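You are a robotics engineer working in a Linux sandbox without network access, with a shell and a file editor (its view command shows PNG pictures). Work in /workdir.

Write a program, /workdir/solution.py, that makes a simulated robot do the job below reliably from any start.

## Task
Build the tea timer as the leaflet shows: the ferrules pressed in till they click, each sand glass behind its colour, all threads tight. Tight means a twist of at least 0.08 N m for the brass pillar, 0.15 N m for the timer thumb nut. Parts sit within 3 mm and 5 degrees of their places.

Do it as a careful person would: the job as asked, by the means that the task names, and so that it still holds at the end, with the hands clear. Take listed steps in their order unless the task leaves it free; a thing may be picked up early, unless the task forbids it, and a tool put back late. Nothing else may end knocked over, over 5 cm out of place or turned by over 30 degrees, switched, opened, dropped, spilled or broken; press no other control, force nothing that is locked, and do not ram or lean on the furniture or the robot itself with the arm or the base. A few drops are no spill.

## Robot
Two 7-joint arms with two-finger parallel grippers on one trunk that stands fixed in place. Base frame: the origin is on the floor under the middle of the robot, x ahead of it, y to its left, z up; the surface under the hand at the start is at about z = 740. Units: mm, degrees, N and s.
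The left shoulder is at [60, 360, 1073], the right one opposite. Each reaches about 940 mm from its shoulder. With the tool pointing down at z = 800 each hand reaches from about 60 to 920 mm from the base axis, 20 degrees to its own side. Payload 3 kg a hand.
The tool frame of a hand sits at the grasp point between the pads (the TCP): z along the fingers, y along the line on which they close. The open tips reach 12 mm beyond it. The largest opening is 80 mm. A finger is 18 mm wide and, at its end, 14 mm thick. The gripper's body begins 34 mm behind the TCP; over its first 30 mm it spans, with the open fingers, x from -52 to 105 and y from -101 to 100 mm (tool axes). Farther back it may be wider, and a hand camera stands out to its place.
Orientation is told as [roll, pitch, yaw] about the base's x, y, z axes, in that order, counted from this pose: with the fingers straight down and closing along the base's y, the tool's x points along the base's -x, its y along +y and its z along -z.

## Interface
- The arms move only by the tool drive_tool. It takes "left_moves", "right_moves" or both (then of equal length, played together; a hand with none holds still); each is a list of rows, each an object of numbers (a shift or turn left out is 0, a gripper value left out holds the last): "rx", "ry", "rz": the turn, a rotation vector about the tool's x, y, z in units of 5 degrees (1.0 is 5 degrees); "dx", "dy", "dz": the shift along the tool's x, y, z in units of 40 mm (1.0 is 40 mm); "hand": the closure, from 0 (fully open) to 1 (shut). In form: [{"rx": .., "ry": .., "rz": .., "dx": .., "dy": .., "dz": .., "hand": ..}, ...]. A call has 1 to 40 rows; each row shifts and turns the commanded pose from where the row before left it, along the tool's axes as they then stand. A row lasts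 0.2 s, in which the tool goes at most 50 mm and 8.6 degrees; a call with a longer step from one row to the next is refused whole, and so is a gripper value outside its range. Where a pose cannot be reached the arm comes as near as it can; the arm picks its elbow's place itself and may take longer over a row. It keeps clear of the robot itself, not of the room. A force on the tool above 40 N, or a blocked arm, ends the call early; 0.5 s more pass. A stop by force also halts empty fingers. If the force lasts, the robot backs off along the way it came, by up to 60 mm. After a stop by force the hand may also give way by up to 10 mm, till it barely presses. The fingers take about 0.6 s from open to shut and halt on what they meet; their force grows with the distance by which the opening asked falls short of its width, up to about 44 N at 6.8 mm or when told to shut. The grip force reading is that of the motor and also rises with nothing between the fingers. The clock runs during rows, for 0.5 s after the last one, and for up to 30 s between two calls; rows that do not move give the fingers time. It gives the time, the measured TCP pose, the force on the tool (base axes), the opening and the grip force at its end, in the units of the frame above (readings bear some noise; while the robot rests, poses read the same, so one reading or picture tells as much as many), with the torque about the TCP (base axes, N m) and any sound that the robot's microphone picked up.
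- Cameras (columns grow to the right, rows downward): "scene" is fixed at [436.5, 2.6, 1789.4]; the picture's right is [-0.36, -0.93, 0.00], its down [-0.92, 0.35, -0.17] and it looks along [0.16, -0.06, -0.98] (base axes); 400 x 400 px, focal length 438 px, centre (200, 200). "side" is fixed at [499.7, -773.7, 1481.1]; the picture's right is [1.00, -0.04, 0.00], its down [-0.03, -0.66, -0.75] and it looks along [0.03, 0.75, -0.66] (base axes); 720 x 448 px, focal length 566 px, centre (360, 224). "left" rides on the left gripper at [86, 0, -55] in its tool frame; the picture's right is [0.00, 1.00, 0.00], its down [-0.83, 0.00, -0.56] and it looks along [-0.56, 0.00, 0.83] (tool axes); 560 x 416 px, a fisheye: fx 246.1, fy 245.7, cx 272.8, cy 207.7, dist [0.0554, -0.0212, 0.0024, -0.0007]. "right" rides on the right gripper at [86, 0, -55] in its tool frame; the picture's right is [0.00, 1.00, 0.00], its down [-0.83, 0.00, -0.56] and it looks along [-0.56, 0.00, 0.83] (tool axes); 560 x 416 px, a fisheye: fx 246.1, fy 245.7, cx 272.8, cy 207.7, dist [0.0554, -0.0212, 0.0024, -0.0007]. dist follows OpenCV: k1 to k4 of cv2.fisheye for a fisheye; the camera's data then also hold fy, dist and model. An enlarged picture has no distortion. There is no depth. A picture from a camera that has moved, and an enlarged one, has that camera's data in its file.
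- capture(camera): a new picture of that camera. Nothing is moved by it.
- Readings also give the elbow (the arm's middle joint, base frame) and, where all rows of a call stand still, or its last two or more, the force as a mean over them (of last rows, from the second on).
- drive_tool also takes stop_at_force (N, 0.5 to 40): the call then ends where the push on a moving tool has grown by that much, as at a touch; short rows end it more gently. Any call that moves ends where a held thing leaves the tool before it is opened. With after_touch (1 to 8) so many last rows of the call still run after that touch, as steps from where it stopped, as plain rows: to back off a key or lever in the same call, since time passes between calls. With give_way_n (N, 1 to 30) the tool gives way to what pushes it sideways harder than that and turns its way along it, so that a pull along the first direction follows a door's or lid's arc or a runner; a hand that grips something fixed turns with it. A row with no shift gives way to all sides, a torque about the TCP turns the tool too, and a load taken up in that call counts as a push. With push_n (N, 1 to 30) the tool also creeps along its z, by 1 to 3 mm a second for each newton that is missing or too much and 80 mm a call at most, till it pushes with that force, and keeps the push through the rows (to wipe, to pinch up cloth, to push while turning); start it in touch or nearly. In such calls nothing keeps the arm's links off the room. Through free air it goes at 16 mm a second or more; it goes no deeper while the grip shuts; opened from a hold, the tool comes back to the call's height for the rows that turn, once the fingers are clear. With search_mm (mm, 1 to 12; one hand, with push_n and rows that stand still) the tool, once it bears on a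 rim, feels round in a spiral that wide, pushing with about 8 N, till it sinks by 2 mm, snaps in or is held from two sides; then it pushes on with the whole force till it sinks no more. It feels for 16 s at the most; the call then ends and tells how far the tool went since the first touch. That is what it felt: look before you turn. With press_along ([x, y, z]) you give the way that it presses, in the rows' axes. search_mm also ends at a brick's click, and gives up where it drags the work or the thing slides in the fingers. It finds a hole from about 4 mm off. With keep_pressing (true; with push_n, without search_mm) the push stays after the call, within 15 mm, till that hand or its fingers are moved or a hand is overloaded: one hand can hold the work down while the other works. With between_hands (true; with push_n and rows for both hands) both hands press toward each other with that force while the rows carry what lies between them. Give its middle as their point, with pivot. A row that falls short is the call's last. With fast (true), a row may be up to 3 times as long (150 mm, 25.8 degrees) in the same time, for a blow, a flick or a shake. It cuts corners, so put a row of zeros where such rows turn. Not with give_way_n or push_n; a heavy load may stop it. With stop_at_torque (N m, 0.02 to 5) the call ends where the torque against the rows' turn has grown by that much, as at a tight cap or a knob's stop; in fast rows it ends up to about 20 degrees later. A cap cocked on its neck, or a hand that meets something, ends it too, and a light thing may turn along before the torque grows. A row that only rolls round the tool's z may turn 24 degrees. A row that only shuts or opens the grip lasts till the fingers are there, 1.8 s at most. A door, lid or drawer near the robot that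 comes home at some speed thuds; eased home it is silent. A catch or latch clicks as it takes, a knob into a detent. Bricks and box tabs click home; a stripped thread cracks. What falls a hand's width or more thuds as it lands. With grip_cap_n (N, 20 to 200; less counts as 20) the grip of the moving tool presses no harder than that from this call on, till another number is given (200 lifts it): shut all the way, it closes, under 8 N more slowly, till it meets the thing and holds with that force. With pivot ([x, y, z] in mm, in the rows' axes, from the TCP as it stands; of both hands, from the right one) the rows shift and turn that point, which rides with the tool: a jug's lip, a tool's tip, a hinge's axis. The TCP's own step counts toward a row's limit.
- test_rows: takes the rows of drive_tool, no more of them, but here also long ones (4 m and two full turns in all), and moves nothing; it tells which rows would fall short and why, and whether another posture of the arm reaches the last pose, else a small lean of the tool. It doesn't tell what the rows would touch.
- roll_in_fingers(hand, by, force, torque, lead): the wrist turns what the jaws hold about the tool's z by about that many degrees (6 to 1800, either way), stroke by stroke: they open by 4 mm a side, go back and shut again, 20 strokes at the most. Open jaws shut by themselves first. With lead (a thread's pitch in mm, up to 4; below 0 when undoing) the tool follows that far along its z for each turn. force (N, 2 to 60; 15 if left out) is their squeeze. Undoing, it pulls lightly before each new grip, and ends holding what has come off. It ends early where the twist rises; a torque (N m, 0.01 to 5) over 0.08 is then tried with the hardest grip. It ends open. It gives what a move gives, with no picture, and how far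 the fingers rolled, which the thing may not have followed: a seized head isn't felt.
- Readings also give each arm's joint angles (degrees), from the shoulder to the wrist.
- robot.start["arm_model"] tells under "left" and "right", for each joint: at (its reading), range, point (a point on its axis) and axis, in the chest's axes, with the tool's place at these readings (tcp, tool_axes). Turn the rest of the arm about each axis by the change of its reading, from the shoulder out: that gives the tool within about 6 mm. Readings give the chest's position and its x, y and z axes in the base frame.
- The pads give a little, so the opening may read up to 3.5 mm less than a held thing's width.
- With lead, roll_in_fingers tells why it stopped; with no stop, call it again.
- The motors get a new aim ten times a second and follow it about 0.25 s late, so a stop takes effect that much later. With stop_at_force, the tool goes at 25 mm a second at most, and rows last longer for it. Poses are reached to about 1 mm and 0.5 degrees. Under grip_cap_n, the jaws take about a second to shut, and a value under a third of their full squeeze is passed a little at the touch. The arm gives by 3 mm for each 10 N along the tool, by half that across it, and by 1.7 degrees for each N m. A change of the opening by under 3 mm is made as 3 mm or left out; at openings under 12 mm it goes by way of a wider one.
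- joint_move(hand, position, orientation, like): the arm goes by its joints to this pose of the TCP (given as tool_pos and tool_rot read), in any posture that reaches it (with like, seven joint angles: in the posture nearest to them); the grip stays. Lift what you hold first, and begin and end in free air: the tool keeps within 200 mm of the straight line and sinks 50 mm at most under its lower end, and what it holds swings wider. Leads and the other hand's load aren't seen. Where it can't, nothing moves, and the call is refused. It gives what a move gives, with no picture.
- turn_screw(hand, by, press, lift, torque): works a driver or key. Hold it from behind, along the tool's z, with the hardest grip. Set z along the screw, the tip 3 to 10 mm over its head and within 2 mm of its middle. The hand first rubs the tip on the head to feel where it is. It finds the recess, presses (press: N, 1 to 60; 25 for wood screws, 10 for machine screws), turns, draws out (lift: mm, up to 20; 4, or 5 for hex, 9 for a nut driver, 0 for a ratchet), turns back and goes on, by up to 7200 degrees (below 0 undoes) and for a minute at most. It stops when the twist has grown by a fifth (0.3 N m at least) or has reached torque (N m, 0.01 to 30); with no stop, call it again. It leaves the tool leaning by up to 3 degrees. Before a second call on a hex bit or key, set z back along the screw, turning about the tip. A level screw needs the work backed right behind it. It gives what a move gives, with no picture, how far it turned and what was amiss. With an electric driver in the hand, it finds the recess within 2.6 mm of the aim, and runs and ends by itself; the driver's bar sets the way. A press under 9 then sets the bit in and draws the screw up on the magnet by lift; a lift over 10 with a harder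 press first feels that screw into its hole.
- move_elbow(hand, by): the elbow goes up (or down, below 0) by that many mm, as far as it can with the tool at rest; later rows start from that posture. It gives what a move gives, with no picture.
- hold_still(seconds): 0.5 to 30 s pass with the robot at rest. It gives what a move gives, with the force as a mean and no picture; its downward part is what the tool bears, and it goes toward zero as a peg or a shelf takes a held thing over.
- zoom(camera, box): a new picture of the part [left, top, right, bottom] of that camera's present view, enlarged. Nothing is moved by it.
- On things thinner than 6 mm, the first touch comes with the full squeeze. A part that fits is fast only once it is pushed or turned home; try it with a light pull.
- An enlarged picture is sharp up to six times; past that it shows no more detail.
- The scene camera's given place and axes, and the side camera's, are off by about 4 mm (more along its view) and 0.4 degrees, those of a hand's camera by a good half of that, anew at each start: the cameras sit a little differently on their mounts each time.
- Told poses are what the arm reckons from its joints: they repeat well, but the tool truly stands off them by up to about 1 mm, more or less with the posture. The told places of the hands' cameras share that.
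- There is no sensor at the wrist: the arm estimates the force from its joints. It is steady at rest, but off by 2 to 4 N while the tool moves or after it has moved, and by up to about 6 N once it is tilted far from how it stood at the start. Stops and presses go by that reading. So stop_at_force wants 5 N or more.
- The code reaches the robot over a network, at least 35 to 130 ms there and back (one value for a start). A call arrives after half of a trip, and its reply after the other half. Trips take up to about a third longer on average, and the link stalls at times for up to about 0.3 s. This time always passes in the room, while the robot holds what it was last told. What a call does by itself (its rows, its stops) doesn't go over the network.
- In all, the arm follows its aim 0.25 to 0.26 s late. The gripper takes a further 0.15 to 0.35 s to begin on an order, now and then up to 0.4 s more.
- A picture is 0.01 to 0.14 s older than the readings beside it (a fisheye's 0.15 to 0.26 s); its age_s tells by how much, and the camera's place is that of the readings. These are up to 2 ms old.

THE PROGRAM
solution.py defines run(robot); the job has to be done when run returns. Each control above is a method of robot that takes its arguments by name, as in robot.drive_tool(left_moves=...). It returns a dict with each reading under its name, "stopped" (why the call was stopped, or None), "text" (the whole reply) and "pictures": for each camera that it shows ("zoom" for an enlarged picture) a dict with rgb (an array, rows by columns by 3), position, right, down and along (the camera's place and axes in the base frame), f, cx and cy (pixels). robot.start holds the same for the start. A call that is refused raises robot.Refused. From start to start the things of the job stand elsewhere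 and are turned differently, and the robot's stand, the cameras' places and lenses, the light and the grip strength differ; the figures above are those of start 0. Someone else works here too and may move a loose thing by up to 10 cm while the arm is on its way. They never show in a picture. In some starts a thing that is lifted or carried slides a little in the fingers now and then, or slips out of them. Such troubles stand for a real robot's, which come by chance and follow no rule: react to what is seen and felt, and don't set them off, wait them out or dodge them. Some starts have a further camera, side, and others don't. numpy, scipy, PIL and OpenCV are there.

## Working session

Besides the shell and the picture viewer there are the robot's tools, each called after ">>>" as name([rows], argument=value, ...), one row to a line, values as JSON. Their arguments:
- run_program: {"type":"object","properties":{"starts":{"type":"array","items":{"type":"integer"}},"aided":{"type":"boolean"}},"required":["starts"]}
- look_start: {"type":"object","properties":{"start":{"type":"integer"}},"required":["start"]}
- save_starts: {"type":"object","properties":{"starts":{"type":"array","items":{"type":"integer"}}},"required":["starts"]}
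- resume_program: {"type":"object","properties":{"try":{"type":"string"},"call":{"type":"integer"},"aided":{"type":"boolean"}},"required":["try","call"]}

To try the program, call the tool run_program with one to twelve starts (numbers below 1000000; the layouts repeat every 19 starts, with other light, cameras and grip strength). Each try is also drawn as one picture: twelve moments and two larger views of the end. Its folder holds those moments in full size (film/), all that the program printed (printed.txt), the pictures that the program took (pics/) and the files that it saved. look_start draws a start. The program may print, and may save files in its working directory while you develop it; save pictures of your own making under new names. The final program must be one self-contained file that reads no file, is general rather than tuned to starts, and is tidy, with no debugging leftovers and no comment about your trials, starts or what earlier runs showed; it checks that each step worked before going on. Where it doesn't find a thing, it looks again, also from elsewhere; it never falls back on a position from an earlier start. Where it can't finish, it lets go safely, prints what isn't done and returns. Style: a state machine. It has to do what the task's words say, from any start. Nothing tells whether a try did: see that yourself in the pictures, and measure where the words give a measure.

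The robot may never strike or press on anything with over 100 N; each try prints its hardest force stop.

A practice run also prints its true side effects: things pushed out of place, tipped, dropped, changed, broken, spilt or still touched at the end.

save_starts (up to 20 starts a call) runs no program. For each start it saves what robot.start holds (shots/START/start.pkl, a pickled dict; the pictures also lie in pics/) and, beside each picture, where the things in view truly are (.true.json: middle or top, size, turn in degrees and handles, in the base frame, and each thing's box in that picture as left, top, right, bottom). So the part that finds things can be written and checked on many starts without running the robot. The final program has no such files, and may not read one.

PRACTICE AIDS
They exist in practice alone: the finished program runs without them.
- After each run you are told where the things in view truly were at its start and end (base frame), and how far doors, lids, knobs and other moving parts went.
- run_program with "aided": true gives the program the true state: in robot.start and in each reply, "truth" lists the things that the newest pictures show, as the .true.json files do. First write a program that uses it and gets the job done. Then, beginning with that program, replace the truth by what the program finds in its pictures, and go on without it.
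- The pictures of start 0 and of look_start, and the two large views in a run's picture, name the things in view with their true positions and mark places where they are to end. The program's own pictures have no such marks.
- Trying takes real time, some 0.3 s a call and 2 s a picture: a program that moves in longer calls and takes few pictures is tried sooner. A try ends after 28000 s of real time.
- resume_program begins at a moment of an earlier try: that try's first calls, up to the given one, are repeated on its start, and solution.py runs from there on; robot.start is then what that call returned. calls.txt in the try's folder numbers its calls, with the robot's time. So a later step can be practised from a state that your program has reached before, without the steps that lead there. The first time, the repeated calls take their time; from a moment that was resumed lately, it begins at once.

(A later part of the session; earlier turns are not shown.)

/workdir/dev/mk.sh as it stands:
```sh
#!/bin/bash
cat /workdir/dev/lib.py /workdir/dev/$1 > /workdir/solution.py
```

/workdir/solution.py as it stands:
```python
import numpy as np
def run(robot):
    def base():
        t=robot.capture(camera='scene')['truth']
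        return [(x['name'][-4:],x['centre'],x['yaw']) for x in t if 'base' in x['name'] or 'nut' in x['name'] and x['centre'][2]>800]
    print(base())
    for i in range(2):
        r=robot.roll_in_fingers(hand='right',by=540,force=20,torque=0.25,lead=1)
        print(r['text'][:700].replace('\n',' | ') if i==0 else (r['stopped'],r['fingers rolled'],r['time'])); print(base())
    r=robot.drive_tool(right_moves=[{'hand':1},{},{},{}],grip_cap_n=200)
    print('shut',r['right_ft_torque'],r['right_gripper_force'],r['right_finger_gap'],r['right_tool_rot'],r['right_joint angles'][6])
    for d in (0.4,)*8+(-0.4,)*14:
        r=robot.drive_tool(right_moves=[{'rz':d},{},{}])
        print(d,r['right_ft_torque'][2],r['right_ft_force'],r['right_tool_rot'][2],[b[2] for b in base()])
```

>>> resume_program(try="019_start48", call=555, aided=true)

```text
start 48: the program ran to its end; ended at 1301 s after 50 calls; force stops 1, the hardest at 40 N; side effects: timer nut0 is still touched; picture: runs/020_start48/film.png
truly, at the start (base frame, mm): timer base middle [687.0, 25.0, 756.0], turned -10.0 degrees; green sand glass middle [776.0, 250.0, 791.0], turned -107.0 degrees; yellow sand glass middle [760.0, 198.0, 791.0], turned -107.0 degrees; red sand glass middle [793.0, 303.0, 791.0], turned -107.0 degrees; walnut bar middle [701.0, -208.0, 747.0], turned 88.0 degrees; brass pillar middle [807.0, -217.0, 804.0], turned -105.0 degrees; timer thumb nut middle [627.0, -308.0, 748.0], turned -117.0 degrees; brass pillar middle [786.0, -294.0, 804.0], turned -105.0 degrees; timer thumb nut middle [598.0, -210.0, 748.0], turned 31.0 degrees; brass ferrule middle [657.0, 141.0, 749.0], turned -118.0 degrees; brass ferrule middle [543.0, 186.0, 749.0], turned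 -78.0 degrees; brass ferrule middle [667.0, 219.0, 749.0], turned 57.0 degrees; pillar board middle [797.0, -255.0, 750.0], turned -105.0 degrees; glass holder middle [776.0, 250.0, 752.0], turned -107.0 degrees
truly, at the end (base frame, mm): timer base middle [687.0, 24.0, 756.0], turned -9.0 degrees; green sand glass middle [651.0, 36.0, 804.0], turned -32.0 degrees; yellow sand glass middle [688.0, 30.0, 804.0], turned -72.0 degrees; red sand glass middle [724.0, 24.0, 804.0], turned 83.0 degrees; walnut bar middle [688.0, 30.0, 852.0], turned -9.0 degrees; brass pillar middle [764.0, 17.0, 816.0], turned -104.0 degrees; timer thumb nut middle [611.0, 43.0, 867.0], turned -82.0 degrees; brass pillar middle [611.0, 43.0, 816.0], turned -74.0 degrees; timer thumb nut middle [598.0, -210.0, 748.0], turned 31.0 degrees; brass ferrule middle [724.0, 24.0, 764.0], turned 127.0 degrees; brass ferrule middle [651.0, 36.0, 764.0], turned -128.0 degrees; brass ferrule middle [688.0, 30.0, 764.0], turned 112.0 degrees; glass holder middle [776.0, 250.0, 752.0], turned -107.0 degrees; pillar board middle [796.0, -255.0, 750.0], turned -106.0 degrees; leaflet middle [991.0, -93.0, 873.0], turned -96.0 degrees
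[('base', [687.0, 24.0, 756.0], -9.0), (' bar', [687.0, 30.0, 852.0], -10.0), (' nut', [611.0, 43.0, 868.0], 140.0)]
time: 1237.3 | left_tool_pos: [420.2, 518.4, 1031.0] | left_tool_rot: [0.0, -0.1, 0.1] | left_ft_force: [-0.4, -0.4, -0.1] | left_mean force: [-0.41, -0.44, -0.09] | left_ft_torque: [0.16, -0.03, 0.02] | left_finger_gap: 33.9 | left_gripper_force: 0.1 | left_joint angles: [-3.8, -25.7, -19.6, 149.8, -10.2, 55.0, -15.5] | left_elbow: [-9.1, 383.0, 1391.2] | right_tool_pos: [610.4, 42.9, 872.7] | right_tool_rot: [0.0, -0.5, 14.8] | right_ft_force: [3.2, 0.6, 1.3] | right_mean force: [3.23, 0.44, 1.13] | right_ft_torque: [0.1, 0.23, -0.1] | right_finger_gap: 34.1 | right_gripper_force: 0.1 | right_joint angles: [29.7, 36.7, 7.5, 96.2, -6.3, 47.1, 25.3] | right_elbow: [276.1, -225.0, 1278.1] | chest position: [0.0, 0.1, 1072.9] | ches
[('base', [687.0, 24.0, 756.0], -9.0), (' bar', [688.0, 30.0, 852.0], -9.0), (' nut', [611.0, 43.0, 867.0], -89.0)]
('the twist at the wrist rose to the torque asked for', 240.0, 1267.2)
[('base', [687.0, 24.0, 756.0], -9.0), (' bar', [688.0, 30.0, 852.0], -9.0), (' nut', [611.0, 43.0, 867.0], -91.0)]
shut [0.2, 0.3, -0.05] 38.1 20.9 [0.2, -0.1, -46.5] 81.0
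0.4 0.13 [3.5, -1.0, 0.8] -47.9 [-9.0, -10.0, -92.0]
0.4 0.09 [2.8, -0.9, 1.0] -49.8 [-9.0, -10.0, -93.0]
0.4 0.15 [2.3, -1.2, 1.5] -51.7 [-9.0, -10.0, -94.0]
0.4 0.28 [2.7, -1.0, 1.6] -53.9 [-9.0, -10.0, -95.0]
0.4 0.31 [2.2, -0.6, 2.0] -55.7 [-9.0, -10.0, -96.0]
0.4 0.18 [2.4, -0.4, 2.3] -57.7 [-9.0, -10.0, -96.0]
0.4 0.14 [2.7, 0.0, 1.1] -60.1 [-9.0, -10.0, -96.0]
0.4 0.14 [2.5, 0.0, 1.0] -61.8 [-9.0, -10.0, -96.0]
-0.4 -0.34 [2.6, 0.3, 0.7] -60.6 [-9.0, -9.0, -95.0]
-0.4 -0.27 [2.3, 0.5, 0.9] -58.6 [-9.0, -9.0, -95.0]
-0.4 -0.2 [2.1, 0.9, 0.5] -56.5 [-9.0, -9.0, -95.0]
-0.4 -0.07 [1.4, 0.7, 0.7] -54.5 [-9.0, -9.0, -95.0]
-0.4 -0.05 [1.3, 0.8, 1.1] -52.5 [-9.0, -9.0, -95.0]
-0.4 0.01 [2.0, 1.2, 0.0] -50.8 [-9.0, -9.0, -95.0]
-0.4 -0.12 [2.3, 1.2, -0.5] -49.0 [-9.0, -9.0, -95.0]
-0.4 -0.35 [2.5, 1.4, -0.1] -46.7 [-9.0, -9.0, -93.0]
-0.4 -0.21 [1.9, 1.3, -0.4] -44.9 [-9.0, -9.0, -92.0]
-0.4 -0.26 [0.6, 1.0, -1.2] -42.8 [-9.0, -9.0, -90.0]
-0.4 -0.18 [1.3, 0.5, -1.0] -40.6 [-9.0, -9.0, -88.0]
-0.4 -0.2 [1.2, -0.1, -0.9] -38.7 [-9.0, -9.0, -86.0]
-0.4 -0.24 [1.8, 0.3, -1.0] -36.6 [-9.0, -9.0, -84.0]
-0.4 -0.19 [2.2, 1.2, -0.7] -34.7 [-9.0, -9.0, -82.0]
```

```bash
cd /workdir; ls; ls src dev; cat src/mk.sh; src/mk.sh extra; wc -l src/*.py solution.py
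```

```text
dev
pics
runs
shots
solution.py
src
src_v1
start0
view
dev:
b1.py
b2.py
common.py
drop.py
e1.py
e2.py
e3.py
e4.py
e5.py
e6.py
ex1.py
ex2.py
ex3.py
ex4.py
h1.py
h2.py
kin.py
lay.py
ld.py
lib.py
log.sh
m.py
mk.sh
mont.py
n1.py
n2.py
p1.py
r1.py
r2.py
s1.py
show.py
sol.py
sub.py
sv1.py
sv2.py
sv3.py
t1.py
t2.py
times.sh
v1.py
v2.py
v3.py
v4.py
v5.py
vis.py
w1.py
w2.py
w3.py
x1.py

src:
a_head.py
b_vision.py
c_kit.py
d_arm.py
e_plan.py
f_job.py
mk.sh
z_debug.py
#!/bin/bash
cd /workdir/src
if [ "$1" = final ]; then cat [a-f]_*.py > ../solution.py; else cat [a-f]_*.py z_debug.py $1 > ../solution.py; fi
python -c "import ast;ast.parse(open('/workdir/solution.py').read())"; wc -l ../solution.py
1764 ../solution.py
    57 src/a_head.py
   248 src/b_vision.py
   423 src/c_kit.py
   175 src/d_arm.py
   301 src/e_plan.py
   458 src/f_job.py
   102 src/z_debug.py
  1764 solution.py
  3528 totalcat: extra: No such file or directory
```

```bash
cd /workdir; cat src/a_head.py src/b_vision.py
```

```text
"""Builds the tea timer: pillars, ferrules, sand glasses, bar and thumb nuts.

All lengths are in mm, angles in degrees, and places in the robot's base frame.
"""
import enum
import itertools
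import math
from dataclasses import dataclass

import cv2
import numpy as np
from scipy.ndimage import gaussian_filter1d
from scipy.optimize import least_squares
from scipy.spatial.transform import Rotation

UP = np.array([0.0, 0.0, 1.0])
TOOL_DOWN = np.diag([-1.0, 1.0, -1.0])
TABLE = 740.0
WORK_AREA = np.array([[260.0, -560.0], [940.0, 560.0]])


def unit(v):
    return v / np.linalg.norm(v, axis=-1, keepdims=True)


def at_height(p, z):
    return np.array([p[0], p[1], z], float)


def apart(a, b):
    """Level distance between two points."""
    return math.hypot(a[0] - b[0], a[1] - b[1])


def wrap(angle, period=360.0):
    return (angle + period / 2) % period - period / 2


def turn(vector):
    """Rotation matrix of a rotation vector in degrees."""
    return Rotation.from_rotvec(vector, degrees=True).as_matrix()


def turn_vector(matrix):
    return Rotation.from_matrix(matrix).as_rotvec(degrees=True)


def about_z(angle):
    return turn(np.multiply.outer(angle, UP))


def heading(v):
    return math.degrees(math.atan2(v[1], v[0]))


def grid(*axes):
    return np.stack(np.meshgrid(*axes, indexing="ij"), -1).reshape(-1, len(axes))


# ---------------------------------------------------------------- pictures

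def ramp(x, low, high):
    return np.clip((x - low) / (high - low), 0.0, 1.0)


# How much a pixel looks like a material, from its log lightness, yellowness
# and redness against the table's.
MATERIALS = {
    "brass": lambda l, y, r: ramp(y, 0.15, 0.5) * ramp(r, -0.3, -0.1),
    "yellow": lambda l, y, r: ramp(y, 0.1, 0.5) * ramp(r, -0.3, -0.1),
    "green": lambda l, y, r: ramp(-r, 0.12, 0.35),
    "red": lambda l, y, r: ramp(r - 0.5 * np.maximum(y, 0), 0.15, 0.45),
    "walnut": lambda l, y, r: ramp(r, 0.05, 0.2) * ramp(-y, -0.5, -0.3) * ramp(-l, 0.1, 0.4),
    "beech": lambda l, y, r: ramp(y, 0.04, 0.15) * ramp(r, 0.02, 0.1) * ramp(l, -0.8, -0.55),
    "paper": lambda l, y, r: ramp(-y, 0.0, 0.1),
    "slate": lambda l, y, r: ramp(-y, 0.02, 0.12) * ramp(-l, 0.05, 0.3),
}
# Where a picture is so overexposed that the table is plain white, even walnut is only a pale tint.
BLEACHED = MATERIALS | {
    "walnut": lambda l, y, r: ramp(y, 0.06, 0.18) * ramp(-y, -0.8, -0.55) * ramp(r, -0.15, -0.05),
}


def overexposed(white):
    return white is not None and white[0] > math.log(255)


class Camera:
    """A pinhole or fisheye camera, from a picture's data."""

    def __init__(self, picture):
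        self.f = np.array([picture["f"], picture.get("fy", picture["f"])], float)
        self.centre = np.array([picture["cx"], picture["cy"]], float)
        self.dist = picture["dist"] if picture.get("model") == "fisheye" else None
        self.size = np.array(picture["rgb"].shape[1::-1])
        self.eye = np.array(picture["position"], float)
        self.axes = np.array([picture[k] for k in ("right", "down", "along")], float)

    def project(self, points):
        local = (points - self.eye) @ self.axes.T
        across, depth = local[..., :2], local[..., 2:]
        if self.dist is None:
            return self.centre + self.f * across / np.maximum(depth, 1e-3)
        radius = np.linalg.norm(across, axis=-1, keepdims=True) + 1e-9
        angle = np.arctan2(radius, depth)
        bent = angle * np.polyval([*self.dist[::-1], 1.0], angle ** 2)
        return self.centre + self.f * across * bent / radius


class View(Camera):
    """A picture in which points of the room can be looked up.

    `white` is the table's tone in this camera; `hand` is the TCP, the tool's axes
    and the opening, for a camera that rides on a hand.
    """

    def __init__(self, picture, white=None, hand=None):
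        super().__init__(picture)
        self.hand, self.maps, self.told = hand, {}, (self.eye, self.axes)
        rgb = cv2.GaussianBlur(picture["rgb"].astype(np.float32), (0, 0), 0.7)
        red, green, blue = np.moveaxis(np.log(rgb + 10), -1, 0)
        self.tones = np.stack([green, green - blue, red - green], -1)
        self.white = self.table_tone() if white is None else white

    def remount(self, mount):
        """Corrects the camera's told place by a shift and a turn in the tool's axes."""
        tool = self.hand[1]
        self.eye = self.told[0] + tool @ mount[:3]
        self.axes = self.told[1] @ turn(tool @ mount[3:]).T
        return self

    def pixels(self, points):
        """Row and column of each point, and whether the picture can show it."""
        u = self.project(points)
        shown = ((u >= 0) & (u < self.size)).all(-1)
        if self.dist is not None:
            shown &= np.linalg.norm((u - self.centre) / self.f, axis=-1) < 1.1
        if self.hand is not None:
            tcp, tool, gap = self.hand
            eye, local = (self.eye - tcp) @ tool, (points - tcp) @ tool
            share = (eye[0] - 9) / np.maximum(eye[0] - local[..., 0], 1e-3)
            y = np.abs(eye[1] + share * (local[..., 1] - eye[1]))
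            z = eye[2] + share * (local[..., 2] - eye[2])
            finger = (z < 14) & (y > 0.42 * gap - 1) & (y < gap / 2 + 32)
            shown &= (share > 1) | ~(finger | (z < -28))
        u = np.clip(u, 0, self.size - 1).astype(int)
        return u[..., 1], u[..., 0], shown

    def tones_at(self, points):
        return self.tones[self.pixels(points)[:2]]

    def table_tone(self):
        spots = grid(np.arange(350, 820, 10.0), np.arange(-450, 450, 10.0), [TABLE])
        row, column, shown = self.pixels(spots)
        return np.median(self.tones[row[shown], column[shown]], axis=0)

    def sample(self, material, points):
        if material not in self.maps:
            gain = 1.6 if overexposed(self.white) else 1.0
            rules = BLEACHED if overexposed(self.white) and self.white[1] < 0.02 else MATERIALS
            tones = (self.tones - self.white) * [1.0, gain, gain]
            self.maps[material] = rules[material](*np.moveaxis(tones, -1, 0))
        row, column, shown = self.pixels(points)
        return self.maps[material][row, column], shown


# ---------------------------------------------------------------- shapes

@dataclass
class Solid:
    """An upright cylinder (size = radius) or box (size = half sides) in a thing's frame."""
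    material: str
    size: object
    low: float
    high: float
    at: tuple = (0.0, 0.0)
    edges: str = "low high sides"

    @property
    def middle(self):
        return np.array([*self.at, (self.low + self.high) / 2])

    def outline(self, eye):
        """Points of the silhouette from each eye, their outward directions, and which count."""
        eye = eye - [*self.at, 0.0]
        if np.isscalar(self.size):
            normal = about_z(np.arange(0, 360, 15.0))[:, :, 0]
            ring = self.size * normal
        else:
            steps = np.linspace(-0.85, 0.85, 6)
            ring = np.array([p for s in (1, -1) for t in steps for p in ((s, t, 0), (t, s, 0))])
            normal = np.trunc(ring)
            ring = ring * [*self.size, 0.0]
        faces_eye = eye @ normal.T > (ring * normal).sum(1)
        points, outward, counts = [], [], []
        for name, z, sign in (("low", self.low, -1), ("high", self.high, 1)):
            if name in self.edges:
                points.append(np.broadcast_to(ring + z * UP, faces_eye.shape + (3,)))
                sight = unit(points[-1] - eye[:, None])
                across = unit(np.cross(sight, np.cross(UP, normal)))
                side = np.sign((across * (normal + sign * UP)).sum(-1, keepdims=True))
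                outward.append(across * side)
                counts.append(faces_eye != (sign * (eye[:, 2:] - z) > 0))
        if np.isscalar(self.size) and self.high > self.low and "sides" in self.edges:
            distance = np.hypot(eye[:, 0], eye[:, 1])
            spread = np.arccos(np.minimum(self.size / distance, 1.0))
            heights = np.linspace(self.low, self.high, 2 + min(int(self.high - self.low) // 4, 8))
            for sign in (1, -1):
                angle = np.arctan2(eye[:, 1], eye[:, 0]) + sign * spread
                radial = np.stack([np.cos(angle), np.sin(angle), 0 * angle], -1)[:, None]
                points.append(self.size * radial + heights[:, None] * UP)
                outward.append(np.broadcast_to(radial, points[-1].shape))
                counts.append(np.broadcast_to((distance > self.size)[:, None], points[-1].shape[:2]))
        return (np.concatenate(points, 1) + [*self.at, 0.0], np.concatenate(outward, 1),
                np.concatenate(counts, 1))


def contrast(views, solids, places, axes, margins):
    """For each pose, how well the solids' outlines part their material from the rest (0 to 1)."""
    axes = np.broadcast_to(axes, (len(places), 3, 3))
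    total, seen, due = np.zeros((3, len(places)))
    for view in views:
        eye = np.einsum("nij,ni->nj", axes, view.eye - places)
        weight = view.f[0] / np.linalg.norm(eye, axis=1)
        most = 0
        for solid in solids:
            points, outward, counts = solid.outline(eye)
            points = points @ axes.transpose(0, 2, 1) + places[:, None]
            outward = outward @ axes.transpose(0, 2, 1)
            for margin in margins:
                inner, shown = view.sample(solid.material, points - margin * outward)
                outer, also = view.sample(solid.material, points + margin * outward)
                used = counts & shown & also
                total += weight * ((inner - outer) * used).sum(1)
                seen += weight * used.sum(1)
                most = most + counts.sum(1)
        due = np.maximum(due, weight * most)
    return total / (np.maximum(seen, 0.6 * min(len(views), 2.2) * due) + 1e-9)


def edge_offsets(view, solid, place, axes, reach):
    """Outline points of a posed solid, their outward directions, how far out the
    picture's edge lies within `reach`, and how clear that edge is."""
    points, outward, counts = solid.outline(((view.eye - place) @ axes)[None])
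    points, outward = points[counts] @ axes.T + place, outward[counts] @ axes.T
    pixel = np.linalg.norm(place + axes[:, 2] * solid.high - view.eye) / view.f[0]
    steps = np.linspace(-1, 1, 41) * max(reach, 3 * pixel)
    values, shown = view.sample(solid.material, points[:, None] + steps[:, None] * outward[:, None])
    drop = -np.gradient(gaussian_filter1d(values, 2.0, axis=1), axis=1)
    peak = np.argmax(drop * (1 - 0.3 * np.linspace(-1, 1, 41) ** 2), axis=1)
    near = np.maximum(drop, 0) * (np.abs(np.arange(41) - peak[:, None]) <= 6)
    clear = near.sum(1) * shown.all(1) * (np.abs(peak - 20) < 18)
    return points, outward, near @ steps / (near.sum(1) + 1e-9), clear / max(0.3, pixel)


def fit(views, solids, place, axes, doubt, reach=4.0, frame=np.eye(3), about=0.0):
    """Fits a pose to the edges in the views; returns place, axes and contrast.

    `doubt` holds the likely errors of the given pose, along and about the axes of
    `frame`; turns are about the point of its axis at height `about`.
    """
    scale = np.kron(np.eye(2), frame) * np.r_[doubt[:3], np.radians(doubt[3:])]
    state = np.zeros(6)
    for reach in np.geomspace(reach, 0.8, 6):
        middle = place + about * axes[:, 2]
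        found = [edge_offsets(v, s, place, axes, reach) for v in views for s in solids]
        points, outward, offset, clear = (np.concatenate(part) for part in zip(*found))
        slope = np.c_[outward, np.cross(points - middle, outward)] @ scale
        step = np.zeros(6)
        for _ in range(4):
            weight = clear ** 2 / (1 + ((offset - slope @ step) / (0.35 * reach)) ** 2) ** 2
            step = np.linalg.solve((slope.T * weight) @ slope + np.eye(6),
                                   (slope.T * weight) @ offset - state)
        state += step
        move = scale @ step
        axes = turn(np.degrees(move[3:])) @ axes
        place = middle + move[:3] - about * axes[:, 2]
    margin = max(0.8, 1.5 * min(np.linalg.norm(place - v.eye) / v.f[0] for v in views))
    return place, axes, contrast(views, solids, place[None], axes, (margin,))[0]


def likeness(views, material, points, least_views=1):
    """For each point, the share of the views showing it in which it looks like the material."""
    values, shown = zip(*(view.sample(material, points) for view in views))
    return (np.array(values) * shown).sum(0) / np.maximum(np.sum(shown, 0), least_views)


def best_poses(views, solids, places, axes, most, spacing, margin):
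    """Those of the given poses that match the views best and lie apart; best first."""
    scores = np.concatenate([[]] + [contrast(views, solids, places[i:i + 2000], axes[i:i + 2000], (margin,))
                                    for i in range(0, len(places), 2000)])
    found = []
    while len(found) < most and len(scores) and scores.max() > 0.1:
        best = np.argmax(scores)
        found.append((places[best], axes[best], scores[best]))
        scores = scores * (np.linalg.norm(places - places[best], axis=1) > spacing)
    return found


def search(views, solids, spots, poses, most, spacing, margin=3.5):
    """The best places among `spots`, each tried in all of `poses`; best first."""
    inside = poses @ solids[0].middle
    spots = spots[likeness(views, solids[0].material, spots + inside[0] * UP) > 0.4]
    places = (spots[:, None] - inside * [1, 1, 0]).reshape(-1, 3)
    return best_poses(views, solids, places, np.tile(poses, (len(spots), 1, 1)), most, spacing, margin)
```

```bash
cd /workdir; cat src/c_kit.py
```

```text
# ---------------------------------------------------------------- the kit

def ring(radius, step=30.0):
    return radius * about_z(np.arange(0, 360, step))[:, :, 0]


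def surface(size, low, high, at=(0.0, 0.0)):
    """Points on an upright cylinder (size = radius) or on the top of a box (half sides)."""
    if np.isscalar(size):
        levels = np.linspace(low, high, 2 + int(high - low) // 12)
        points = (ring(size) + np.multiply.outer(levels, UP)[:, None]).reshape(-1, 3)
    else:
        points = grid(*[np.linspace(-s, s, 2 + int(s / 5.5)) for s in size], [high])
    return points + [*at, 0.0]


@dataclass
class Kind:
    solids: list            # how it looks as it is laid out
    points: np.ndarray      # the room that it takes
    count: int = 1
    rest: float = TABLE     # the height of its origin as it is laid out
    period: float = 0.0     # the turn after which it looks the same; 0 if it is round
    grip: float = 0.0       # the height above its foot at which it is held; 0 if it is not a part
    width: float = 0.0      # its width there
    squeeze: float = 200.0  # the most that the fingers may press it with
    whole: list = None      # how it looks in the open, if that differs
    held: list = None       # how it looks in the hand, if that differs
    sunk: list = None       # how it looks in its slot, if that differs
    core: np.ndarray = None  # points that lie well inside its material
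    bore: tuple = None      # the height of its hollow end, the hollow's radius and the rim's
    stand: str = None       # what it is laid out on, if not on the table
    likely: float = 0.42    # the least contrast at which it counts as seen from above

    def __post_init__(self):
        self.whole = self.whole or self.solids
        self.held = self.held or self.whole
        self.sunk = self.sunk or self.solids
        self.height = self.points[:, 2].max()
        self.slender = self.height > 50
        self.range = max(30, self.height / 2)  # how far from where it is thought to be a stray one is sought


def sand_glass(colour):
    cap = Solid(colour, 9.8, 69.8, 88.7)
    return Kind([cap], surface(10, 0, 90), rest=746, grip=82, width=19.6, squeeze=20, stand="holder",
                whole=[cap, Solid(colour, 9.8, 1.3, 20.2)],
                held=[cap, Solid(colour, 9.8, 1.3, 20.2, edges="low sides")],
                core=grid([0.0], [0.0], [7, 14, 76, 83]))


SLOT_LINE = 6.0
DOTS = [Solid(colour, 9, 22, 22, (u, -25))
        for colour, u in (("green", -37), ("yellow", 0), ("red", 37))]
DOT_PLACES = np.array([dot.middle for dot in DOTS])
STUDS = np.array([[-78, SLOT_LINE, 0.0], [78, SLOT_LINE, 0.0]])
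NUT_SKIRT = Solid("brass", 7.5, 0.3, 3, edges="low")

# In the order in which they are looked for: the plainest first.
KINDS = {
    "base": Kind(DOTS + [Solid("slate", (98, 40), 1, 22)],
                 np.vstack([surface((98, 40), 0, 22)] + [surface(3, 22, 32, s[:2]) for s in STUDS]),
                 period=360),
    "bar": Kind([Solid("walnut", (94.6, 18), 1, 14)], surface((95, 18), 0, 15),
                period=180, grip=13, width=35.8, core=grid([-86, -45, 45, 86], [-8.0, 8.0], [7.5])),
    "pillar": Kind([Solid("brass", 6.55, 20, 60, edges="sides"),
                    Solid("brass", 9, 0.5, 12, edges="low"),
                    Solid("brass", 9, 76, 82, edges="high"),
                    Solid("brass", 8.5, 75, 81, edges="sides"),
                    Solid("brass", 2.85, 92, 107, edges="high sides")],
                   np.vstack([surface(9, 0, 82), surface(3, 82, 108)]),
                   count=2, rest=750, grip=81, width=17.5, stand="board", likely=0.4,
                   core=grid([0.0], [0.0], [6, 22, 60, 78])),
    "ferrule": Kind([Solid("brass", 13, 0, 18, edges="low high"),
                     Solid("brass", 12.6, 1, 17, edges="sides")],
                    surface(13.5, 0, 18), count=3, grip=20.5, width=26,
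                    sunk=[Solid("brass", 13, 0, 18, edges="high"),
                          Solid("brass", 12.6, 8, 17, edges="sides")],
                    core=surface(7, 9, 9)[:12:3], bore=(18, 10.5, 12)),
    "green glass": sand_glass("green"),
    "red glass": sand_glass("red"),
    "yellow glass": sand_glass("yellow"),
    "nut": Kind([Solid("brass", 10.7, 5, 16.2)], surface(11, 0, 17), count=2, grip=16, width=21.2,
                whole=[Solid("brass", 10.7, 5, 16.2), NUT_SKIRT],
                held=[Solid("brass", 10.7, 5, 16.2, edges="high"), NUT_SKIRT],
                core=surface(6, 10, 10)[:12:3], bore=(0, 2.6, 5.8)),
    "board": Kind([Solid("beech", (70, 35), 0, 10)], surface((70, 35), 0, 14), period=180, likely=0.3),
    "holder": Kind([Solid("beech", (85, 30), 0, 24)], surface((85, 30), 0, 24), period=180, likely=0.3),
    "leaflet": Kind([Solid("paper", (164, 210), 0, 0.5)],
                    grid(np.arange(-164, 165, 14.0), np.arange(-230, 231, 14.0), [8.0]), rest=873, likely=0.25),
}
LEAFLET_LEAN = 54.0


@dataclass(eq=False)
class Thing:
    name: str
    place: np.ndarray
    axes: np.ndarray
    unsure: bool = False    # it may lie anyhow, and wants a look from all round
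    examined: bool = False  # its pose comes from such a look

    @property
    def kind(self):
        return KINDS[self.name]

    @property
    def yaw(self):
        return heading(self.axes[:, 0])

    @property
    def lean(self):
        return math.degrees(math.acos(np.clip(self.axes[2, 2], -1, 1)))

    @property
    def fallen(self):
        return bool(self.kind.grip) and not self.kind.period and self.lean > 20

    @property
    def middle(self):
        return self.to_room(self.kind.height / 2 * UP)

    def to_room(self, points):
        return points @ self.axes.T + self.place

    def points(self):
        return self.to_room(self.kind.points)

    def turned_over(self):
        """The same thing with its ends swapped, and its thickest piece where it was."""
        span = 2 * self.kind.whole[0].middle[2] if self.kind.bore else self.kind.height
        return Thing(self.name, self.to_room(span * UP), self.axes * [-1, 1, -1])

    def contains(self, points):
        """Which of the points lie in it, or too near it to be the middle of another part."""
        local, body = (points - self.place) @ self.axes, self.kind.solids[-1]
        if np.isscalar(body.size):
            inside = np.hypot(local[:, 0], local[:, 1]) < self.kind.width / 2 + 4
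            return inside & (local[:, 2] > -4) & (local[:, 2] < self.kind.height + (4 if self.fallen else 14))
        inside = (np.abs(local[:, :2]) < body.size).all(1)
        return inside & (local[:, 2] > -20) & (local[:, 2] < (20 if self.name == "leaflet" else body.high))


@dataclass(eq=False)
class Step:
    """One part to be fitted. The heights are those of the part's foot."""
    name: str
    along: float         # its slot's place along the base
    entry: float         # where it meets the rim or the stud's tip
    landed: float        # where it rests once it has been put in
    home: float          # where it ends
    torque: float = 0.0  # the twist that it is screwed to
    done: bool = False

    def on(self, base, height=None):
        slot = base.to_room(np.array([self.along, SLOT_LINE, 0.0]))
        return Thing(self.name, at_height(slot, self.home if height is None else height), base.axes)


def leaflet_steps():
    ends = STUDS[:, 0]
    return ([Step("pillar", u, 772, 766, 762, torque=0.16) for u in ends]
            + [Step("ferrule", dot.at[0], 762, 756.5, 755) for dot in DOTS]
            + [Step(dot.material + " glass", dot.at[0], 773, 759, 759) for dot in DOTS]
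            + [Step("bar", 0, 870, 844, 844)]
            + [Step("nut", u, 870, 865, 859, torque=0.25) for u in ends])


# ---------------------------------------------------------------- finding things

def laid_out(views, name):
    """Likely poses of things of one kind that stand as they were laid out, best first."""
    kind = KINDS[name]
    if name == "leaflet":
        spots = grid(np.arange(760, 1150, 10.0), np.arange(-400, 400, 20.0), [kind.rest])
        poses = about_z(np.arange(-32, 33, 4.0)) @ turn([0, -LEAFLET_LEAN, 0])
        return search(views, kind.solids, spots, poses, 1, 0, margin=10)
    pitch = 7.0 if kind.period == 180 else 3.5
    spots = grid(*[np.arange(low, high, pitch) for low, high in WORK_AREA.T], [kind.rest])
    poses = about_z(np.arange(0, kind.period or 1, 6.0))
    if kind.period:
        found = search(views, kind.solids, spots, poses, 3, 70, margin=5.0)
    else:
        found = search(views, kind.solids, spots, poses, kind.count + 6, 18)
    doubt = [5, 5, 0, 0, 0, 4 if kind.period else 0]
    return [fit(views, kind.solids, place, axes, doubt, 6)[:2] + (score,) for place, axes, score in found]


def attitudes(kind):
    """The axes in which a fallen part may have come to rest."""
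    if kind.period:
        leans = [(lean, 30) for lean in range(-40, 41, 10)]
    else:
        leans = [(lean, 1 + int(35 * math.sin(math.radians(lean)))) for lean in range(0, 181, 15)]
    return np.concatenate([about_z(np.arange(count) * (kind.period or 360) / count) @ turn([0, lean, 0])
                           for lean, count in leans])


def lying_anyhow(views, name, spots, poses, others, spacing, margin):
    """Likely poses of a part that lies on one of the spots, clear of the others; best first."""
    kind, key = KINDS[name], KINDS[name].whole[0]
    spots = np.vstack([some[likeness(views, key.material, some, 2) > 0.55]
                       for some in np.array_split(spots, 1 + len(spots) // 50000)])
    for thing in others:
        spots = spots[~thing.contains(spots)]
    places, axes = [np.zeros((0, 3))], [np.zeros((0, 3, 3))]
    for pose in poses:
        tried = spots - pose @ key.middle
        tried = tried[tried[:, 2] + (kind.points @ pose[2]).min() > TABLE - 6]
        tried = tried[likeness(views, key.material, tried[:, None] + kind.core @ pose.T, 2).mean(1) > 0.6]
        places.append(tried)
        axes.append(np.broadcast_to(pose, (len(tried), 3, 3)))
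    places, axes = np.concatenate(places), np.concatenate(axes)
    some = np.random.default_rng(0).permutation(len(places))[:12000]
    return best_poses(views, kind.whole, places[some], axes[some], 8, spacing, margin)


def stand_under(name, things):
    """The board or the holder, from the row of parts on it, if they all still stand there; as `laid_out` gives it."""
    row = np.array([thing.place for thing in things if thing.kind.stand == name and not thing.examined])
    if len(row) < sum(kind.count for kind in KINDS.values() if kind.stand == name):
        return []
    span = max((a - b for a, b in itertools.combinations(row, 2)), key=np.linalg.norm)
    return [(at_height(row.mean(0), TABLE), about_z(heading(span)), 1.0)] if np.linalg.norm(span) < 125 else []


def find_things(views, wanted, known, fitted, shunned):
    """Up to wanted[name] things of each kind, at the places of the `known` ones if they are still there.

    `fitted(base)` gives the parts that are on the base; `shunned` are spots at which nothing was found.
    """
    things = []

    def missing(name):
        return wanted[name] > sum(thing.name == name for thing in things)

    def taken():
        return things + [part for thing in things if thing.name == "base" for part in fitted(thing)]

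    def trust(place, score):
        return score - 0.15 * sum(apart(place, spot) < 20 for spot in shunned)

    def free(name, place):
        rivals = [t for t in taken() if t.name != KINDS[name].stand and t.kind.stand != name]
        return all(np.linalg.norm((t.points() - place)[:, :2], axis=1).min() > 14 for t in rivals)

    nudges = grid([-3, 0, 3], [-3, 0, 3], [0.0])
    for thing in known:
        if missing(thing.name) and thing.name != "leaflet":
            score = contrast(views, thing.kind.solids, thing.place + nudges, thing.axes, (3.5,)).max()
            if thing.unsure or score > thing.kind.likely:
                things.append(thing)
    for name, kind in KINDS.items():
        if missing(name):
            stand = name in ("board", "holder") and stand_under(name, things)
            for place, axes, score in stand or laid_out(views, name):
                if missing(name) and trust(place, score) > kind.likely and free(name, place):
                    things.append(Thing(name, place, axes))
    things += [thing for thing in known if missing(thing.name) and not thing.kind.grip and thing.name != "base"]
    for thing in things:
        if known and thing not in known and thing.kind.grip and not thing.kind.period:
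            thing.unsure = not any(t.name == thing.kind.stand and t.contains(thing.place[None] - 3 * UP) for t in things)
    for name, kind in KINDS.items():
        if kind.grip and missing(name):
            pitch = 7.0 if kind.period else 5.0
            spots = grid(*[np.arange(low, high, pitch) for low, high in WORK_AREA.T], np.arange(747, 885, pitch))
            found = lying_anyhow(views, name, spots, np.eye(3)[None] if kind.bore else attitudes(kind), taken(), 25, 4.0)
            place, axes, score = max(found, key=lambda f: trust(f[0], f[2]), default=(UP, None, 0))
            if trust(place, score) > 0.15:
                things.append(Thing(name, place, axes, unsure=True))
    return things


def base_seen(view, guess):
    """The base as the view shows it near `guess`, by its dots; or None."""
    place, axes, score = max((fit([view], DOTS, guess.place, guess.axes, [5, 5, 0, 0, 0, 3], reach)
                              for reach in (3, 9)), key=lambda result: result[2])
    return Thing("base", place, axes) if score > 0.35 else None


def glasses_seen(view, base):
    """Whether the view shows the glasses' caps where they are if the base has not been moved."""
    caps = [contrast([view], step.on(base).kind.solids, step.on(base).place[None], base.axes, (3.0,))[0]
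            for step in leaflet_steps() if step.name.endswith("glass")]
    return sorted(caps)[1] > 0.2


def standing_seen(view, guess):
    """The loose part as the view shows it near `guess`; or None."""
    kind, turns = guess.kind, bool(guess.kind.period)
    if guess.examined:
        place, axes, score = fit([view], kind.whole, guess.place, guess.axes, [1, 1, 0.5, 0, 0, turns], 3)
        return Thing(guess.name, place, axes, examined=True) if score > 0.25 else None
    steps = np.arange(-16, 17, 2.0)
    poses = about_z(np.arange(-8, 9, 2.0) if turns else np.zeros(1)) @ guess.axes
    for place, axes, _ in search([view], kind.solids, guess.place + grid(steps, steps, [0.0]), poses, 1, 0, 2.0):
        place, axes, score = fit([view], kind.solids, place, axes, [3, 3, 0.7, 0, 0, 2 * turns], 3)
        if score > 0.4:
            return Thing(guess.name, place, axes)
    return None


def held_seen(view, guess):
    """The part in the hand as its camera shows it, slid and swung as it may be; or None."""
    kind, (tcp, tool, _) = guess.kind, view.hand
    spin = 0.5 * bool(kind.period)
    kept = fit([view], kind.held, guess.place, guess.axes, [1, 0.6, 1, 0.5, 2, spin], 3, tool, kind.grip)
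    slides = grid(np.arange(-6, 7, 2.0), np.arange(-6, 15, 2.0), np.arange(-30, 31, 3.0))
    swings = turn(np.multiply.outer(slides[:, 2], tool[:, 1]))
    places = tcp + swings @ (guess.place - tcp) + slides[:, :2] @ tool.T[[0, 2]]
    best = np.argmax(contrast([view], kind.held, places, swings @ guess.axes, (1.0, 2.5)))
    slid = fit([view], kind.held, places[best], swings[best] @ guess.axes, [2, 0.6, 2, 0.5, 3, spin], 3, tool, kind.grip)
    place, axes, score = slid if slid[2] > kept[2] + 0.08 else kept
    return Thing(guess.name, place, axes) if score > 0.3 else None


def sunk_seen(view, step, base):
    """The part in the step's slot, at the height at which the view shows it; or None."""
    kind = KINDS[step.name]
    doubt = [0.4, 0.4, 4, 0.5, 0.5, 0.3 * bool(kind.period)]
    place, axes, score = max((fit([view], kind.sunk, step.on(base, height).place, base.axes, doubt, 3)
                              for height in np.arange(step.home, step.entry + 4, 4.0)),
                             key=lambda result: result[2])
    return Thing(step.name, place, axes) if score > 0.35 else None


def hollow_end(views, thing):
    """Above 0 if the views show the part's hollow at the end where it should be; below 0 if at the other.

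    Brass that mirrors brass looks redder than the rim round it.
    """
    height, radius, rim = thing.kind.bore
    hollow = np.vstack([ring(radius * share, 10) for share in (0.25, 0.5, 0.75)])
    evidence = 0.0
    for view, end in itertools.product(views, (0.0, thing.kind.height)):
        facing = unit(view.eye - thing.to_room(end * UP)) @ thing.axes[:, 2] * (1 if end else -1)
        inner, outer = (thing.to_room(points + end * UP) for points in (hollow, ring(rim, 10)))
        if facing > 0.3 and likeness([view], "brass", outer).mean() > 0.5:
            inner, outer = (view.tones_at(points)[:, 2] for points in (inner, outer))
            redder = np.clip(np.percentile(inner, 80) - np.median(outer), 0, 0.16) - 0.08
            evidence += facing * redder * (1 if end == height else -1)
    return evidence


def sand_end(views, thing):
    """Above 0 if the views show a glass's sand, which is tinted like its caps, next to its foot."""
    evidence = 0.0
    for view in views:
        if abs(unit(view.eye - thing.middle) @ thing.axes[:, 2]) < 0.5:
            cap, low, high = (np.median(view.tones_at(thing.to_room(surface(2, z - 2, z + 2))), 0)[1:]
                              for z in (10, 27, 63))
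            evidence += (low - high) @ unit(cap - high)
    return evidence


def upside_down(views, thing):
    """Whether a fitted outline has the part's ends mixed up."""
    if thing.name == "pillar":
        return False
    evidence = hollow_end(views, thing) if thing.kind.bore else sand_end(views, thing) if thing.kind.slender else 0
    return evidence < 0 if evidence else thing.lean > 90


def examine_views(views, guess, others):
    """The part that close views from all round show near `guess`, in whatever pose; or None."""
    def fitted(name, place, axes, reach):
        kind = KINDS[name]
        doubt = [3, 3, 3, 10, 10, 5 * bool(kind.period)]
        place, axes, score = fit(views, kind.whole, place, axes, doubt, reach, axes, kind.height / 2)
        thing = Thing(name, place, axes)
        return score * (not any(other.contains(thing.middle[None]) for other in others)), thing

    steps = np.arange(-guess.kind.range, guess.kind.range + 1, 3.0)
    spots, fits = guess.middle + grid(steps, steps, steps), []
    for name in [name for name, kind in KINDS.items() if kind.bore] if guess.kind.bore else [guess.name]:
        found = lying_anyhow(views, name, spots, attitudes(KINDS[name]), others, 3, 2.5)
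        fits += [fitted(name, place, axes, 5) for place, axes, _ in found + [(guess.place, guess.axes, 0)]]
    score, best = max(fits, key=lambda result: result[0])
    if score < (0.25 if guess.kind.slender else 0.35):
        return None
    if upside_down(views, best):
        best = best.turned_over()
        best = fitted(best.name, best.place, best.axes, 2)[1]
    middle = best.middle
    if not best.kind.period:
        best.axes = turn(best.lean * (best.lean > 5) * unit(np.cross(UP, best.axes[:, 2]) + 1e-9))
    best.place = middle - best.kind.height / 2 * best.axes[:, 2]
    clearance = best.points()[:, 2].min() - TABLE
    best.place[2] -= clearance * (clearance < 3)
    best.examined = True
    return best


def calibrate(views, base):
    """Finds a hand camera's mounting error from views of the base's dots.

    Returns the mount, the base and the remaining error in mm.
    """
    marks = []
    for view in views:
        place, axes, _ = fit([view], DOTS, base.place, base.axes, [6, 6, 0, 0, 0, 4], 9)
        for dot in DOTS:
            spot, _, score = fit([view], [dot], place, axes, [3, 3, 0, 0, 0, 0], 2)
            if score > 0.4:
                marks.append((view, dot.middle, view.project(spot + axes @ dot.middle)))

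    def moved(x):
        return Thing("base", base.place + [x[6], x[7], 0], about_z(x[8]) @ base.axes)

    def errors(x):
        result, shifted = [], moved(x)
        for view, local, pixel in marks:
            spot = shifted.to_room(local)
            miss = view.remount(x[:6]).project(spot) - pixel
            result += list(miss * np.linalg.norm(spot - view.eye) / view.f)
        return np.r_[result, x[:3] * 0.12, x[3:6] * 1.2]

    if len(marks) < 2 * len(views):
        return None, base, math.inf
    x = least_squares(errors, np.zeros(9), loss="soft_l1", f_scale=0.3).x
    return x[:6], moved(x), math.sqrt(np.mean(errors(x)[:-6] ** 2))
```

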